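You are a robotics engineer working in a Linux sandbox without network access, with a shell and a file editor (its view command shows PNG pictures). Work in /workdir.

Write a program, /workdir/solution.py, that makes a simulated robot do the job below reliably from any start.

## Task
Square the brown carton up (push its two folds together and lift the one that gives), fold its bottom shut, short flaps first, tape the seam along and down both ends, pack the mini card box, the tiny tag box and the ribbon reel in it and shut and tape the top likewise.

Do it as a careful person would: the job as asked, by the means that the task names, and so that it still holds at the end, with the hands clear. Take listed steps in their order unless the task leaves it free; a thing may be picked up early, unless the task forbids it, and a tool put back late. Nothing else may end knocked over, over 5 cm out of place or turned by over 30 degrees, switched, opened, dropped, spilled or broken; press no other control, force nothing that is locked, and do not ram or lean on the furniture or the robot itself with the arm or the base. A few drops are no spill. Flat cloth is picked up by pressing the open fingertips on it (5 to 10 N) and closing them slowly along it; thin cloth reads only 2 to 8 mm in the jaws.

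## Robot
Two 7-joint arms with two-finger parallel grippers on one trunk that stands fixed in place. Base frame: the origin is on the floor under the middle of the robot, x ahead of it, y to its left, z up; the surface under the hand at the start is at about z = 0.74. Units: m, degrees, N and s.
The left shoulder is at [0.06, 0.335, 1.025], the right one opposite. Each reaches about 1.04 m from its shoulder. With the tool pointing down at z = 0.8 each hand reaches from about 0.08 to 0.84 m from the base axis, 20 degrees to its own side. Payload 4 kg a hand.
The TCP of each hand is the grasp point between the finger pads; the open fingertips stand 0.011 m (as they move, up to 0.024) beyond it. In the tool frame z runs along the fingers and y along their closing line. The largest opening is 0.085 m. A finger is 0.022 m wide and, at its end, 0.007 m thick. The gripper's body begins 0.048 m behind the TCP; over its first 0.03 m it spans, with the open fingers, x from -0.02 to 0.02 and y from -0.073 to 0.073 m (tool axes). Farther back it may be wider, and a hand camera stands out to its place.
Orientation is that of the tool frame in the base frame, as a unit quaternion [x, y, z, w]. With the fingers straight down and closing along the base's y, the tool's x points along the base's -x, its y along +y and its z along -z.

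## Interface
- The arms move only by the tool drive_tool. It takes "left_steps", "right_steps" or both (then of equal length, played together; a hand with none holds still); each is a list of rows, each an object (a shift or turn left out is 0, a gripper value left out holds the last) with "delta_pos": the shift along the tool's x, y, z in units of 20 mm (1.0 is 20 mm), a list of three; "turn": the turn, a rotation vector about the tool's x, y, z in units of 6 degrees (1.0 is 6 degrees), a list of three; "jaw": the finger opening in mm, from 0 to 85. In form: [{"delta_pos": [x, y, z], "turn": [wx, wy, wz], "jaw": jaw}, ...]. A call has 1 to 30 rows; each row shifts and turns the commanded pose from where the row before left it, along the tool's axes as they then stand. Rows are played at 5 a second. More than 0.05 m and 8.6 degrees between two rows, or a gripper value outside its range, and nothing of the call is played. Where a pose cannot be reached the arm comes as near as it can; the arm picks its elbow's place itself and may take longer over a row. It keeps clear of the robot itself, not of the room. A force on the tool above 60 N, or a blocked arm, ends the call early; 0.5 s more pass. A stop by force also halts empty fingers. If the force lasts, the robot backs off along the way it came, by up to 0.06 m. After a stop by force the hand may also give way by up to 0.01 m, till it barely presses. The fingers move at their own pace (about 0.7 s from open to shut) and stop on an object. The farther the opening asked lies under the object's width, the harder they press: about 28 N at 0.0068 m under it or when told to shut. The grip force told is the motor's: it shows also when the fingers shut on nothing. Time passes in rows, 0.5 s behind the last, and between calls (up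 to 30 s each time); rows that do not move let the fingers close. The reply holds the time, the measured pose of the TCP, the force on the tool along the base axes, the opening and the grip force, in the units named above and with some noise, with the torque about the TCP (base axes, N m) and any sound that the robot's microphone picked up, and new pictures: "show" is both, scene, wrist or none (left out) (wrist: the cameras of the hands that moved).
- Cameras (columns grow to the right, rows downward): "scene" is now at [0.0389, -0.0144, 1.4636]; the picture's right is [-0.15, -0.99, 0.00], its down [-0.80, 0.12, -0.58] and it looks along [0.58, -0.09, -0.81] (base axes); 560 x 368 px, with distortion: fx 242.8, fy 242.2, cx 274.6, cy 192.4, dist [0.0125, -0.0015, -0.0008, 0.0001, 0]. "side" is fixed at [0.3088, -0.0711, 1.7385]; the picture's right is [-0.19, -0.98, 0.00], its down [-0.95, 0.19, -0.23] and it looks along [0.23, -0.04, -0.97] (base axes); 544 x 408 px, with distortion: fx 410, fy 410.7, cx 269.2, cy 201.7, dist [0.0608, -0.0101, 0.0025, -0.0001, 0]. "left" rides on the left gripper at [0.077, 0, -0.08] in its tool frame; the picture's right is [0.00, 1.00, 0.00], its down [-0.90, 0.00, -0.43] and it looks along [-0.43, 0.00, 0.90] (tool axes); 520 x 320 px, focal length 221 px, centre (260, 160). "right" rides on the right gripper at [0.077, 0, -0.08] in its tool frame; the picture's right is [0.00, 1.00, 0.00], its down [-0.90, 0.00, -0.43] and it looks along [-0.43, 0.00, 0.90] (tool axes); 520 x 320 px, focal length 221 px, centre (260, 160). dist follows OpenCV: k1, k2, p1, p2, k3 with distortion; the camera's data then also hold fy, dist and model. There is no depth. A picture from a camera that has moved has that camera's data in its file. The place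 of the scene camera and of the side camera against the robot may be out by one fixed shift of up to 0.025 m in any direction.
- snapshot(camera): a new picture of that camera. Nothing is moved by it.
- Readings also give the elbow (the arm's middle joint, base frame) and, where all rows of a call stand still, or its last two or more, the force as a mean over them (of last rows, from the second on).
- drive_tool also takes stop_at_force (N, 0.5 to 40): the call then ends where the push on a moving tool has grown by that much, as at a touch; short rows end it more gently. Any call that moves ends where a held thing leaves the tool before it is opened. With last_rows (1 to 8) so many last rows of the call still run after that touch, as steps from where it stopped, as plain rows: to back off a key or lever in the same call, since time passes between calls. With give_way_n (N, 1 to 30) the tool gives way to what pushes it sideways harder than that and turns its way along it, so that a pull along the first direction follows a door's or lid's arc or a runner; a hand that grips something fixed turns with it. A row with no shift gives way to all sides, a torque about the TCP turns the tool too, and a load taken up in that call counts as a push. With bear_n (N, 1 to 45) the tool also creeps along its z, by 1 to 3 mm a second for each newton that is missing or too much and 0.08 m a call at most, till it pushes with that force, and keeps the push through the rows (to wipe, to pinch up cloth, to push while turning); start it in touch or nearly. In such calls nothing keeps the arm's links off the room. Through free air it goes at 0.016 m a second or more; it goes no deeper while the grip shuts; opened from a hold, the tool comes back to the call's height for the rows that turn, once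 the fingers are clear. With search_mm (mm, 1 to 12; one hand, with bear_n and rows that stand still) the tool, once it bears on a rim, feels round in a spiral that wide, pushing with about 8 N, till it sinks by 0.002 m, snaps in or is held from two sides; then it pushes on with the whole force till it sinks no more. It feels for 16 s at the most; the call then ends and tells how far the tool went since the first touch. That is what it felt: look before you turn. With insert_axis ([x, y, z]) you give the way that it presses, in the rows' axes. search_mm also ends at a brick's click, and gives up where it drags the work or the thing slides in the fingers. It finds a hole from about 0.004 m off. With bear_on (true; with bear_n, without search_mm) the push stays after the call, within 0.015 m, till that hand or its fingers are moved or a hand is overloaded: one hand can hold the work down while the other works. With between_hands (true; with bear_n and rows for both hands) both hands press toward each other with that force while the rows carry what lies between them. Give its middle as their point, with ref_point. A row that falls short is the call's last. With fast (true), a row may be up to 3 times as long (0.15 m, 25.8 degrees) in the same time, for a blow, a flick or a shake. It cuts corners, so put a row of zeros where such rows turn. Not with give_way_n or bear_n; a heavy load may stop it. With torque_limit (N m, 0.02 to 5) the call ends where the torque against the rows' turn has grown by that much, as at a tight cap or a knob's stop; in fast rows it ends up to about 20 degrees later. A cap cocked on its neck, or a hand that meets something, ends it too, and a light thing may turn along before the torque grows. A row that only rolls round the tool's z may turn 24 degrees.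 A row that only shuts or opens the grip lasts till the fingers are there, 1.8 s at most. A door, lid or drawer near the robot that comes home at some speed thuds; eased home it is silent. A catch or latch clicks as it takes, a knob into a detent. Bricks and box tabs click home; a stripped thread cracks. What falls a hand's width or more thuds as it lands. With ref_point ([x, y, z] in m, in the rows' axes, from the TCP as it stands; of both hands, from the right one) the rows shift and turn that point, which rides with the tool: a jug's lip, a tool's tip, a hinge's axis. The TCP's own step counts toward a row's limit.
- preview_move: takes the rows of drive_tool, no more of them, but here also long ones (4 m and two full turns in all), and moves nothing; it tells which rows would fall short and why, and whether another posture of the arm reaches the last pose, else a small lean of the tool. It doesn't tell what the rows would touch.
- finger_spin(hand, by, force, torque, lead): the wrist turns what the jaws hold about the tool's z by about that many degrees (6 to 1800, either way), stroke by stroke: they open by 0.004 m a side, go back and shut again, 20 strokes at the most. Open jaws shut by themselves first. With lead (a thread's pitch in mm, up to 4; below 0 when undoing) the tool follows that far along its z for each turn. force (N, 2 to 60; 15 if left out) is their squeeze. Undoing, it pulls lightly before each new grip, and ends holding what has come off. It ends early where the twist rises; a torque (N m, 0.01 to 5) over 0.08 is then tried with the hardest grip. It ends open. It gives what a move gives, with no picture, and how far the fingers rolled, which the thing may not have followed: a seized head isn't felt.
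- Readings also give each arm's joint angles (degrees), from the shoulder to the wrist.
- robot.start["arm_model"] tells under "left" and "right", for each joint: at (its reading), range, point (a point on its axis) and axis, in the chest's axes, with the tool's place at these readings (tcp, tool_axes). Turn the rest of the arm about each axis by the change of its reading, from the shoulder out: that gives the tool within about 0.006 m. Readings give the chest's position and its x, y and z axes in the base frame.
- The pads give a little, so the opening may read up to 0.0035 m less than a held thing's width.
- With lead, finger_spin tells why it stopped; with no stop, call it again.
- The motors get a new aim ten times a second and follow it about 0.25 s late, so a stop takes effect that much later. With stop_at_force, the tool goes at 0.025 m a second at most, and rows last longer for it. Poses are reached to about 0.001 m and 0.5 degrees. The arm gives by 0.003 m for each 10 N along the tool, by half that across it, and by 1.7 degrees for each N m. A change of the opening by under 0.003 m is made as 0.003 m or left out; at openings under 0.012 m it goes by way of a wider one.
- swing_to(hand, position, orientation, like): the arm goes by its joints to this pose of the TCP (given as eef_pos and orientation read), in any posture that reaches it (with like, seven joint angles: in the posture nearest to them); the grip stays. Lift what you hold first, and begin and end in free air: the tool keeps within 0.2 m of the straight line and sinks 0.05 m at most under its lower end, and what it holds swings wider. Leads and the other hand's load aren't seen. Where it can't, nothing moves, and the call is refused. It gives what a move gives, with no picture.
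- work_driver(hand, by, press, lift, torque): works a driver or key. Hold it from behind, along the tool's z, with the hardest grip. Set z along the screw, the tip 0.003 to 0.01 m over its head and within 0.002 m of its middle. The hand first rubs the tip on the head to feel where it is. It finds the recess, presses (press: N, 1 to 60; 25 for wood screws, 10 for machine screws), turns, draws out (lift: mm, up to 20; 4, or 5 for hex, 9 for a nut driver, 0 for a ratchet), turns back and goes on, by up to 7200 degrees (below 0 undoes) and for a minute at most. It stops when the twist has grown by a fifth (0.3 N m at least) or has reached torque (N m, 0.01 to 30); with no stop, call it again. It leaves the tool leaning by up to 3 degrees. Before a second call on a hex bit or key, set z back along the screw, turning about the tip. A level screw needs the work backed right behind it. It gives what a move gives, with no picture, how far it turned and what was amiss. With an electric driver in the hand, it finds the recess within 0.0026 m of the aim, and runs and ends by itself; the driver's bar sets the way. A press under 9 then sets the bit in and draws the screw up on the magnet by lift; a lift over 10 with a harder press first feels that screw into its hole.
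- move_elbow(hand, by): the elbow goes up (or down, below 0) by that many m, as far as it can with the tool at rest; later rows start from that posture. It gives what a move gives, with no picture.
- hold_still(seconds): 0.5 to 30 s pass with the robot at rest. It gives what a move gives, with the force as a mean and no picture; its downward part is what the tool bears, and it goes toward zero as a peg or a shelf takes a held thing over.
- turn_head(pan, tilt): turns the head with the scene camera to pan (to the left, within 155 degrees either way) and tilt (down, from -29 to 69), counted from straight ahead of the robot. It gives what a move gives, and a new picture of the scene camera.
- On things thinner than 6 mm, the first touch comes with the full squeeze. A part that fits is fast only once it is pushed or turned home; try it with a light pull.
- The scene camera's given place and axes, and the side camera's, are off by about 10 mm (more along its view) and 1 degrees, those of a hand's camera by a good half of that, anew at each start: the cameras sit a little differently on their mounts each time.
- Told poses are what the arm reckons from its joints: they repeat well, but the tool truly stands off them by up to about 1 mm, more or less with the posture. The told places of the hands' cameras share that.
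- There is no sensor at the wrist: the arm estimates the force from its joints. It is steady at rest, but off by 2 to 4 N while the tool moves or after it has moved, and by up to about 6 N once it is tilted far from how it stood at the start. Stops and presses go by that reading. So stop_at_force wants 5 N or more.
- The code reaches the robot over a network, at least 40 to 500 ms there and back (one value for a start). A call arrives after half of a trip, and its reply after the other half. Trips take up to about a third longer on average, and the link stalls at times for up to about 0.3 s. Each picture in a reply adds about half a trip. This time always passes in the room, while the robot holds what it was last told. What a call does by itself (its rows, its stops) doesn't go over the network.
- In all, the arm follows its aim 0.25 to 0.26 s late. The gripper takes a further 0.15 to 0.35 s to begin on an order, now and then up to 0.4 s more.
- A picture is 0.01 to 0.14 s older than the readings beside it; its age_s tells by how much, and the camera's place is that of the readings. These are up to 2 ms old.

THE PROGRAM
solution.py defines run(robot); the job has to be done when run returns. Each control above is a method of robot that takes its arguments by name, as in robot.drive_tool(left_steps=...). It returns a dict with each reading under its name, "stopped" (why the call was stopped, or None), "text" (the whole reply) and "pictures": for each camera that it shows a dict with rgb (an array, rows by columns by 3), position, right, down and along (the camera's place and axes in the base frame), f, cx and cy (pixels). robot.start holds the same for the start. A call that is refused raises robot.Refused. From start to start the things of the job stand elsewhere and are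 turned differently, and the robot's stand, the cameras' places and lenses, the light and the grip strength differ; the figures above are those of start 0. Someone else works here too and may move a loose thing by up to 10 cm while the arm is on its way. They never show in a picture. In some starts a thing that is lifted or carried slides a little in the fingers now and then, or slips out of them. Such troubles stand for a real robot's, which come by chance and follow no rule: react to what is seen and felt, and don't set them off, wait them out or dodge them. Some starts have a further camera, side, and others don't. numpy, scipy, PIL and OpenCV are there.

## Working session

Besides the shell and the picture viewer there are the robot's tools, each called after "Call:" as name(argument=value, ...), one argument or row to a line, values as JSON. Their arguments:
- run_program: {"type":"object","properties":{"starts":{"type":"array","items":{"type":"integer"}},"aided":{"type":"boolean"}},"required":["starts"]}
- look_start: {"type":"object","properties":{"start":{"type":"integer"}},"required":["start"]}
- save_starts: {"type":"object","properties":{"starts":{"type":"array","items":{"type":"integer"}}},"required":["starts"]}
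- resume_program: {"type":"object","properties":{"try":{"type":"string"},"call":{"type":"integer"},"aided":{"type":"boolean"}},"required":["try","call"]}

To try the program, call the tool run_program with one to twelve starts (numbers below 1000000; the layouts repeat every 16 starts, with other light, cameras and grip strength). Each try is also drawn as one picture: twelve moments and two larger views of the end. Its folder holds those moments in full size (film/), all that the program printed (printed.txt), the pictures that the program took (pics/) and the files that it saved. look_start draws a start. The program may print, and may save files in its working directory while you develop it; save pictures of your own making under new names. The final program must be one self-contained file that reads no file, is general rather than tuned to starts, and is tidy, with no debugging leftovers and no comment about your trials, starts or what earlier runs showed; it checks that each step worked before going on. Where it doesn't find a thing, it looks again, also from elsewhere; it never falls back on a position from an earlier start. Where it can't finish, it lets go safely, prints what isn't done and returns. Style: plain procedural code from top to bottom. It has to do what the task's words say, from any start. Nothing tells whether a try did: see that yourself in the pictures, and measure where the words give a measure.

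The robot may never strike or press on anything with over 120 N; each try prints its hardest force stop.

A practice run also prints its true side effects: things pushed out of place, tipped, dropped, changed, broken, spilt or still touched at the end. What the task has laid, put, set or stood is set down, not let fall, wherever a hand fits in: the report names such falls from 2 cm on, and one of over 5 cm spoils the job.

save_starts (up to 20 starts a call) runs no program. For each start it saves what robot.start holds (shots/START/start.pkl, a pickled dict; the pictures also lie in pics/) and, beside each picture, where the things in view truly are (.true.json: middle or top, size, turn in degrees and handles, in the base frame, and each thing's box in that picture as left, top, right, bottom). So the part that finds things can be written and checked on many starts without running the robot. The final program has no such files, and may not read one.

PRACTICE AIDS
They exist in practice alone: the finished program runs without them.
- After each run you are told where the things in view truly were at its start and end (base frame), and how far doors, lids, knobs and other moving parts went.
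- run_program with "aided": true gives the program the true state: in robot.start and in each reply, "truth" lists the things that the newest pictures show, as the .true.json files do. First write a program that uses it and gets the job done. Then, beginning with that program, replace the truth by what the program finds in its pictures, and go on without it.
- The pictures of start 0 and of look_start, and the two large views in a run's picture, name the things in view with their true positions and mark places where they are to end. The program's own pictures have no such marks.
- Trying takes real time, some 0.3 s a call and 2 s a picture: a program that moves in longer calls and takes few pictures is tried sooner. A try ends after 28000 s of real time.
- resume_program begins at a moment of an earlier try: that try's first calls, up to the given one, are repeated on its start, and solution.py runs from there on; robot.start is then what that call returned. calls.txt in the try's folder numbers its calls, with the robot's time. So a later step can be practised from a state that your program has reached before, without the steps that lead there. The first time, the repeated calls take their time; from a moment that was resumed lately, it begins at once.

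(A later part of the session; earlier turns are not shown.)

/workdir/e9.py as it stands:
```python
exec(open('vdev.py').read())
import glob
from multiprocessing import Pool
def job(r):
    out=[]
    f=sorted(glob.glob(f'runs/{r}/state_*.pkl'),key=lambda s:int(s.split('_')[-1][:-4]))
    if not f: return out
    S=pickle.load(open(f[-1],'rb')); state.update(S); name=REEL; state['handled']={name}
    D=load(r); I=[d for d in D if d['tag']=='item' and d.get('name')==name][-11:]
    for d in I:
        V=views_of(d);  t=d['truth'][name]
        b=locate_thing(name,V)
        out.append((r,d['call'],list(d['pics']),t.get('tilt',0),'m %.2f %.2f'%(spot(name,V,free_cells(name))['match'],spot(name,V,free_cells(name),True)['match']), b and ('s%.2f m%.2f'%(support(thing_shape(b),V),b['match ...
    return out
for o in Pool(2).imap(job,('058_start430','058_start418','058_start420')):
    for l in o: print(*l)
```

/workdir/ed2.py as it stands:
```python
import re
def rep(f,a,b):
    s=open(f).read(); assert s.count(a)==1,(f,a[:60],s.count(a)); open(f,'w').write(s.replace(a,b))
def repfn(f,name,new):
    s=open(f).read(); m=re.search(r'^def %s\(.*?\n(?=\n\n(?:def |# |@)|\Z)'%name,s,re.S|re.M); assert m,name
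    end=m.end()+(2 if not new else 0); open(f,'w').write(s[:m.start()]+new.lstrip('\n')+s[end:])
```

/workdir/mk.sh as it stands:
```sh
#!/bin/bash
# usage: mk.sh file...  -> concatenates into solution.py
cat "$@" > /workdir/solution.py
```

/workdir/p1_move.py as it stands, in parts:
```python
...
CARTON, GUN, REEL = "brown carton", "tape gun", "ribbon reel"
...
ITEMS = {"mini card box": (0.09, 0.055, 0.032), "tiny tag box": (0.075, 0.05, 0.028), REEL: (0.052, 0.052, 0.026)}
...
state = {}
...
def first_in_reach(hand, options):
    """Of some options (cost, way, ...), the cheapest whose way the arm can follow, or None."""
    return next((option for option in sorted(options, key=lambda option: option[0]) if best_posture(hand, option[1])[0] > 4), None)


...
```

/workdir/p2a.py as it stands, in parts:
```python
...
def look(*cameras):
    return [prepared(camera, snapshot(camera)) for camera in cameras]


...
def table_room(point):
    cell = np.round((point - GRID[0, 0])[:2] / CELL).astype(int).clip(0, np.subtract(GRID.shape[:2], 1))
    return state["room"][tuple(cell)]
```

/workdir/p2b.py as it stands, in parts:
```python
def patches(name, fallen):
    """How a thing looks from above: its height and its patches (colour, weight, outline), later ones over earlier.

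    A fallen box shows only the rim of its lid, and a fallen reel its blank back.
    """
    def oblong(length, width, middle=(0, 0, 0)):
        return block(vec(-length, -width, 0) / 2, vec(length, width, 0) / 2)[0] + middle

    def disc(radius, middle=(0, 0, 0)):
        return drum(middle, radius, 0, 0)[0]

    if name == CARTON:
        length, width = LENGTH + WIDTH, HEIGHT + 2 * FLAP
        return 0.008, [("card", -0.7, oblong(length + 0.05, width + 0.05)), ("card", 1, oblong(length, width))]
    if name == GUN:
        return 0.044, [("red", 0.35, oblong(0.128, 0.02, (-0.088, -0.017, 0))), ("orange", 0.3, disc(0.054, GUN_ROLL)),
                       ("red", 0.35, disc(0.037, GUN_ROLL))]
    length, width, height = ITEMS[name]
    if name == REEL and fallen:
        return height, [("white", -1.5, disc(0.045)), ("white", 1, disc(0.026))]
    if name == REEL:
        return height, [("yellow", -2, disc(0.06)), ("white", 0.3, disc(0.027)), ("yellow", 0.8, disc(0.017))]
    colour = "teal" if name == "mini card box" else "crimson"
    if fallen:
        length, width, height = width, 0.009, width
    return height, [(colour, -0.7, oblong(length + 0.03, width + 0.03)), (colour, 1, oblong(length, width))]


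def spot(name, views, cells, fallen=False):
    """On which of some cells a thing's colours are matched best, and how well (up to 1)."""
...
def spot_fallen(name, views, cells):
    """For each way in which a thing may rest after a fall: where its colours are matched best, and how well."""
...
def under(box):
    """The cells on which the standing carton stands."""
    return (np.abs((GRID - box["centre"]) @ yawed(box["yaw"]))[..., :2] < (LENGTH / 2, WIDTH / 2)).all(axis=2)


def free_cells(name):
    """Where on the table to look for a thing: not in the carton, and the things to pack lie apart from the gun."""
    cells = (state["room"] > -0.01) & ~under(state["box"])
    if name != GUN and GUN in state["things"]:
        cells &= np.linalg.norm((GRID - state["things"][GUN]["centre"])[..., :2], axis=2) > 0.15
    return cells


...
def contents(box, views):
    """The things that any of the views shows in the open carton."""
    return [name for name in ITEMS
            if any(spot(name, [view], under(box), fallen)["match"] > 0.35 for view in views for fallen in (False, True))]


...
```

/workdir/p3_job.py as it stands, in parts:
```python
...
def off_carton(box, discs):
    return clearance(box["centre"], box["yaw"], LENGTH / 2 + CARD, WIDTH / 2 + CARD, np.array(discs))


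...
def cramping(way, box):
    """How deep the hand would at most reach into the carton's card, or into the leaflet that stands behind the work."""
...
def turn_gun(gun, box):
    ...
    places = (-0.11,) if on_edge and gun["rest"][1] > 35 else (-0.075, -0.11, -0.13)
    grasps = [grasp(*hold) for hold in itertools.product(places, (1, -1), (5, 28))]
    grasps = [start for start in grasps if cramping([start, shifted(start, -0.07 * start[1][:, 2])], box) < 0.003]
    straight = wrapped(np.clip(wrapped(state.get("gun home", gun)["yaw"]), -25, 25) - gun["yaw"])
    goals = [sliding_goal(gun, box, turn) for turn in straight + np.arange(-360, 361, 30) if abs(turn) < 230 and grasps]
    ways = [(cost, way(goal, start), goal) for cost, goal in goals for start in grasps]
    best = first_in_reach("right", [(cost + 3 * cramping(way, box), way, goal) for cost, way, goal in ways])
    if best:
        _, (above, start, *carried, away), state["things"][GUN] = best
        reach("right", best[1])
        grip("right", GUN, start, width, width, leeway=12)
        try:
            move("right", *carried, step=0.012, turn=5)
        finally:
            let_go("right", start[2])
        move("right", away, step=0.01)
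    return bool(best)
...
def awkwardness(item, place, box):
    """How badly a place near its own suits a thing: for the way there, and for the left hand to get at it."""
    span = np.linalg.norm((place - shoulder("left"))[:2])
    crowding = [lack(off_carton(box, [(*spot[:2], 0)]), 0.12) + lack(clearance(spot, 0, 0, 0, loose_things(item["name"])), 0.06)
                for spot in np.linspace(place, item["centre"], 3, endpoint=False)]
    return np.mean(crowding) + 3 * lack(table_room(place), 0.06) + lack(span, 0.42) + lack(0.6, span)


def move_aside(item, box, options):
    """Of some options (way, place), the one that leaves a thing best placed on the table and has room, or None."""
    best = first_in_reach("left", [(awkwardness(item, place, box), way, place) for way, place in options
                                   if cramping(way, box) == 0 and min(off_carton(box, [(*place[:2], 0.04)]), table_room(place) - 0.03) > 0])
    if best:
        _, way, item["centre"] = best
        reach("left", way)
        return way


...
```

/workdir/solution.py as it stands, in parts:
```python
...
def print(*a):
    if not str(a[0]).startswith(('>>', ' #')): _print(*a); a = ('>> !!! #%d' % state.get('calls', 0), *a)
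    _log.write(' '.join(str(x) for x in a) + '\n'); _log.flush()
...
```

```bash
cd /workdir; export OMP_NUM_THREADS=1 OPENBLAS_NUM_THREADS=1; cat > e15.py <<'E'
from ed2 import *
rep('p2b.py','[("white", -1.5, disc(0.045)), ("white", 1, disc(0.026))]','[("white", -1.1, disc(0.045)), ("white", 0.75, disc(0.026))]')
rep('p2b.py','''    return [name for name in ITEMS
            if any(spot(name, [view], under(box), fallen)["match"] > 0.35 for view in views for fallen in (False, True))]''','''    return [name for name in ITEMS if any(spot(name, [view], under(box), fallen)["match"] > enough
                                          for fallen, enough in ((False, 0.35), (True, 0.5)) for view in views)]''')
E
python3 e15.py; python3 e9.py | awk '{$1="";print}' | cut -c1-110; sed -n 1,200p mock.py | grep -nE "nudge|tip_over|RESTS" ; time python3 mock.py | tail -22 | cut -c1-220
```

```text
 65 ['scene', 'left'] 0 m 0.69 0.43 ('s0.25 m0.69', array([0., 0.]), 'e', array([ 1., -1.]))
 81 ['left'] 90 m 0.58 0.07 ('s0.23 m0.58', array([90., -0.]), 'e', array([-0., 4.]))
 86 ['scene', 'left'] 90 m 0.63 0.41 ('s0.26 m0.63', array([89., -2.]), 'e', array([ 2., -4.]))
 100 ['left'] 180 m 0.21 0.69 ('s0.18 m0.69', array([0., 0.]), 'e', array([ 2., -1.]))
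 106 ['scene', 'left'] 180 m 0.28 0.67 ('s0.16 m0.67', array([0., 0.]), 'e', array([ 4., -6.]))
 109 ['left'] 180 m 0.17 0.67 ('s0.24 m0.67', array([0., 0.]), 'e', array([ 1., -1.]))
 111 ['left'] 180 m 0.20 0.67 ('s0.22 m0.67', array([0., 0.]), 'e', array([ 1., -2.]))
 113 ['left'] 180 m 0.30 0.22 None
 115 ['left'] 180 m 0.22 0.66 ('s0.20 m0.66', array([0., 0.]), 'e', array([ 2., -1.]))
 117 ['left'] 180 m 0.20 0.68 ('s0.23 m0.68', array([0., 0.]), 'e', array([ 2., -2.]))
 119 ['left'] 180 m 0.22 0.33 None
 82 ['scene', 'left'] 0 m 0.67 0.36 ('s0.24 m0.67', array([0., 0.]), 'e', array([1., 0.]))
 98 ['left'] 90 m 0.60 0.33 ('s0.24 m0.60', array([95., 0.]), 'e', array([3., 5.]))
 103 ['scene', 'left'] 90 m 0.58 0.36 ('s0.21 m0.58', array([94., 1.]), 'e', array([ 6., -2.]))
 115 ['left'] 180 m 0.22 0.72 ('s0.26 m0.72', array([0., 0.]), 'e', array([ 1., -1.]))
 120 ['scene', 'left'] 180 m 0.23 0.64 ('s0.24 m0.64', array([0., 0.]), 'e', array([ 1., -1.]))
 122 ['left'] 180 m 0.08 0.38 None
 124 ['left'] 180 m 0.24 0.65 ('s0.20 m0.65', array([0., 0.]), 'e', array([ 0., -1.]))
 126 ['left'] 180 m 0.29 0.38 None
 128 ['left'] 180 m 0.22 0.72 ('s0.25 m0.72', array([0., 0.]), 'e', array([ 2., -1.]))
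 130 ['left'] 180 m 0.30 0.32 None
 132 ['left'] 180 m 0.20 0.28 None
 84 ['scene', 'left'] 0 m 0.36 0.37 None
 98 ['left'] 90 m 0.59 0.05 ('s0.25 m0.59', array([89., 0.]), 'e', array([-3., 4.]))
 103 ['scene', 'left'] 90 m 0.58 0.37 ('s0.27 m0.58', array([90., -0.]), 'e', array([ 0., -2.]))
 116 ['left'] 0 m 0.69 0.29 ('s0.31 m0.69', array([0., 0.]), 'e', array([-0., 1.]))
     near: fold_short_flaps.reach=31(cam/upper) fold_short_flaps=25(cam/hand) lay_tape=43(cam/tip) spread_long_flaps=14(knuck/cam) | 47 swings
9 t=1048 sq [  0.6   -0.18 -74.  ]->[  0.56  -0.17 -82.  ] B [ 0.49 -0.21] 204 room 0.148 items 0.128
     low: reach:l=1(q5) turn_over.carry:l=6(q5) turn_over.carry:l~=-23(q7)
     near: park.reach=43(cam/knuck) fold_short_flaps.reach=28(cam/upper) fold_short_flaps=25(cam/hand) lay_tape=43(cam/tip) spread_long_flaps=13(knuck/cam) | 33 swings
10 t=1034 sq [   0.33   -0.21 -105.  ]->[   0.39   -0.19 -102.  ] B [ 0.44 -0.16] 208 room 0.168 items 0.036
     low: turn_over.carry:l=6(q4)
     near: fold_short_flaps.reach=38(cam/upper) fold_short_flaps=25(cam/hand) lay_tape=43(cam/tip) spread_long_flaps=14(knuck/cam) | 33 swings
11 t=1044 sq [   0.49   -0.23 -100.  ]->[   0.45   -0.25 -100.  ] B [ 0.49 -0.21] 204 room 0.148 items 0.033
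     low: reach:l=1(q5) turn_over.carry:l=6(q5) turn_over.carry:l~=-23(q7)
     near: park.reach=43(cam/knuck) fold_short_flaps.reach=28(cam/upper) fold_short_flaps=25(cam/hand) lay_tape=43(cam/tip) spread_long_flaps=13(knuck/cam) | 35 swings
12 t=1044 sq [  0.53  -0.11 -20.  ]->[  0.51  -0.15 -82.  ] B [ 0.49 -0.21] 204 room 0.208 items 0.128
     low: reach:l=1(q5) slide_flat.reach:l=6(q5) turn_over.carry:l=6(q5) turn_over.carry:l~=-23(q7) fold_long_flap:l~=-23(q3)
     near: park.reach=43(cam/knuck) slide_flat.reach.swing=40(fore/cam) slide_flat.reach=32(fore/cam) fold_short_flaps.reach=28(cam/upper) fold_short_flaps=25(cam/hand) lay_tape=43(cam/tip) spread_long_flaps=13(knuck/cam
13 t=1010 sq [  0.5  -0.2 -98. ]->[  0.5  -0.2 -98. ] B [ 0.49 -0.21] 204 room 0.204 items 0.077
     low: reach:l=1(q5) turn_over.carry:l=6(q5) turn_over.carry:l~=-23(q7)
     near: park.reach=43(cam/knuck) fold_short_flaps.reach=28(cam/upper) fold_short_flaps=25(cam/hand) lay_tape=43(cam/tip) spread_long_flaps=13(knuck/cam) | 33 swings
14 t=1047 sq [  0.49  -0.19 -21.  ]->[  0.49  -0.2  -92.  ] B [ 0.5  -0.21] 204 room 0.200 items 0.114
     low: reach:l=2(q5) slide_flat.reach:l=6(q5) lay_tape:r=7(q6) turn_over.carry:l=7(q5) turn_over.carry:l~=-23(q7)
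     near: fold_short_flaps.reach=28(cam/upper) fold_short_flaps=25(cam/hand) lay_tape=43(cam/tip) spread_long_flaps=13(knuck/cam) | 42 swings
15 t=1041 sq [   0.48   -0.22 -112.  ]->[   0.46   -0.21 -102.  ] B [ 0.49 -0.21] 204 room 0.203 items 0.125
     low: reach:l=1(q5) turn_over.carry:l=6(q5) turn_over.carry:l~=-23(q7)
     near: park.reach=43(cam/knuck) fold_short_flaps.reach=28(cam/upper) fold_short_flaps=25(cam/hand) lay_tape=43(cam/tip) spread_long_flaps=13(knuck/cam) | 34 swings
real	2m32.135s
user	4m55.114s
sys	0m0.849s
```

```bash
cd /workdir; ./mk.sh p1_move.py p2a.py p2b.py p3_job.py; cat > unused.py <<'E'
import ast,collections
s=open('solution.py').read(); T=ast.parse(s)
loads=collections.Counter(n.id for n in ast.walk(T) if isinstance(n,ast.Name) and isinstance(n.ctx,ast.Load))
top=set()
for n in T.body:
    if isinstance(n,(ast.FunctionDef,ast.ClassDef)): top.add(n.name)
    if isinstance(n,ast.Assign): top|={x.id for t in n.targets for x in ast.walk(t) if isinstance(x,ast.Name)}
print('unused top',[t for t in top if not loads[t]])
import builtins
known=top|set(dir(builtins))|{'np','cv2','Rotation','itertools','functools'}
for f in T.body:
    if isinstance(f,ast.FunctionDef):
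        st={n.id for n in ast.walk(f) if isinstance(n,ast.Name) and isinstance(n.ctx,ast.Store)}|{a.arg for g in ast.walk(f) if isinstance(g,(ast.FunctionDef,ast.Lambda)) for a in g.args.args+[x for x in (g.args.vararg,g.args.kwarg) if x]}|{g.name for g in ast.walk(f) if isinstance(g,ast.FunctionDef) and g is not f}|{h.name for h in ast.walk(f) if isinstance(h,ast.ExceptHandler) and h.name}
        ld={n.id for n in ast.walk(f) if isinstance(n,ast.Name) and isinstance(n.ctx,ast.Load)}
        if st-ld-{'_'}: print(f.name,'unused',st-ld-{'_'})
        if ld-st-known: print(f.name,'UNDEFINED',ld-st-known)
print(len(s.split('\n')),'lines; long',[(i+1,len(l)) for i,l in enumerate(s.split('\n')) if len(l)>135])
E
python3 unused.py; grep -nE "#" solution.py | grep -v -- "----" | cut -c1-170; grep -nE "open\(|truth|pickle|import" solution.py
```

```text
unused top ['unproject']
search unused {'score'}
turn_gun unused {'above'}
2108 lines; long [(976, 136), (1899, 140)]
18:# The gun's axes: along the handle to the nose, toward the roll, and out of its upper side.
24:             (0.10, -0.03, 0.025), (0.14, -0.05, 0.016))  # x, y and radius; together they cover it
26:GUN_SLANT = 34  # by so much the nose hangs down in the fingers
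27:FAR_TAB, NEAR_TAB = 0.058, 0.054  # how far the roller goes down the ends; at the near one the gun gives way some more
29:# A thing's rest tells by how many degrees it is rolled about its length and has its front end down. After a fall:
38:ELBOW = {"left": -15, "right": -65}  # joint 3, as it suits the work
39:LOWEST_ELBOW = 104  # joint 2, beyond which the elbow comes near the table
41:DIRECTIONS = 12  # of the lines that are told apart in a picture
44:# The lowest and highest brightness, red over green and green over blue, as logarithms against the table's wood.
305:        if "left the tool" in stopped:  # Nothing has, but the stop has also ended the other hand's push.
540:# A shape is a list of convex prisms, each an array of its two end faces' corners.
6:import functools
7:import itertools
9:import cv2
10:import numpy as np
11:from scipy.spatial.transform import Rotation
```

```bash
cd /workdir; cat > e16.py <<'E'
from ed2 import *
repfn('p2a.py','unproject','')
rep('p3_job.py','_, (above, start, *carried, away), state["things"][GUN] = best','_, (_, start, *carried, away), state["things"][GUN] = best')
rep('p3_job.py','''    best = first_in_reach("left", [(awkwardness(item, place, box), way, place) for way, place in options
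                                   if cramping(way, box) == 0 and min(off_carton(box, [(*place[:2], 0.04)]), table_room(place) - 0.03) > 0])
''','''    roomy = [(awkwardness(item, place, box), way, place) for way, place in options
             if cramping(way, box) == 0 and off_carton(box, [(*place[:2], 0.04)]) > 0 and table_room(place) > 0.03]
    best = first_in_reach("left", roomy)
''')
rep('p3_job.py','''    """Of some options (way, place), the one that leaves a thing best placed on the table and has room, or None."""''','''    """Of some options (way, place), takes the one that leaves a thing best placed and brings the hand to its start.

    Returns that way, or None where none has room.
    """''')
E
python3 e16.py; ./mk.sh p1_move.py p2a.py p2b.py p3_job.py; python3 unused.py; sed -n '966,970p' solution.py; grep -n -B3 -A8 "^def pixel_index" solution.py | head -20
```

```text
unused top []
search unused {'score'}
2104 lines; long [(968, 136)]
        park(either)
    scenes = look("scene")
    guesses = [spot(name, scenes, free_cells(name))] + (spot_fallen(name, scenes, free_cells(name)) if name in state["handled"] else [])
    likeliest = max(guesses, key=lambda guess: guess["match"])["centre"]
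    for place in (likeliest, *itertools.product((0.42, 0.62), sides)):
522-    return local[..., :2] / np.maximum(local[..., 2:], 0.005) * view["lens"].diagonal()[:2] + view["lens"][:2, 2]
523-
524-
525:def pixel_index(view, pixels):
526-    """Rows and columns of the nearest pixels; those outside the picture fall on its border."""
527-    height, width = view["open"].shape
528-    return (pixels[..., 1] + 0.5).clip(0, height - 1).astype(int), (pixels[..., 0] + 0.5).clip(0, width - 1).astype(int)
529-
530-
531-# ---------------------------------------------------------------- shapes
532-# A shape is a list of convex prisms, each an array of its two end faces' corners.
533-
```

```bash
cd /workdir; cat > e17.py <<'E'
from ed2 import *
rep('p2b.py','''    scenes = look("scene")
    guesses = [spot(name, scenes, free_cells(name))] + (spot_fallen(name, scenes, free_cells(name)) if name in state["handled"] else [])
''','''    scenes, cells = look("scene"), free_cells(name)
    guesses = [spot(name, scenes, cells)] + (spot_fallen(name, scenes, cells) if name in state["handled"] else [])
''')
E
python3 e17.py; ./mk.sh p1_move.py p2a.py p2b.py p3_job.py; python3 unused.py; python3 -c "import solution"; mkdir -p old/ctx16b; cp p1_move.py p2a.py p2b.py p3_job.py solution.py old/ctx16b/
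```

```text
unused top []
search unused {'score'}
2104 lines; long []
```

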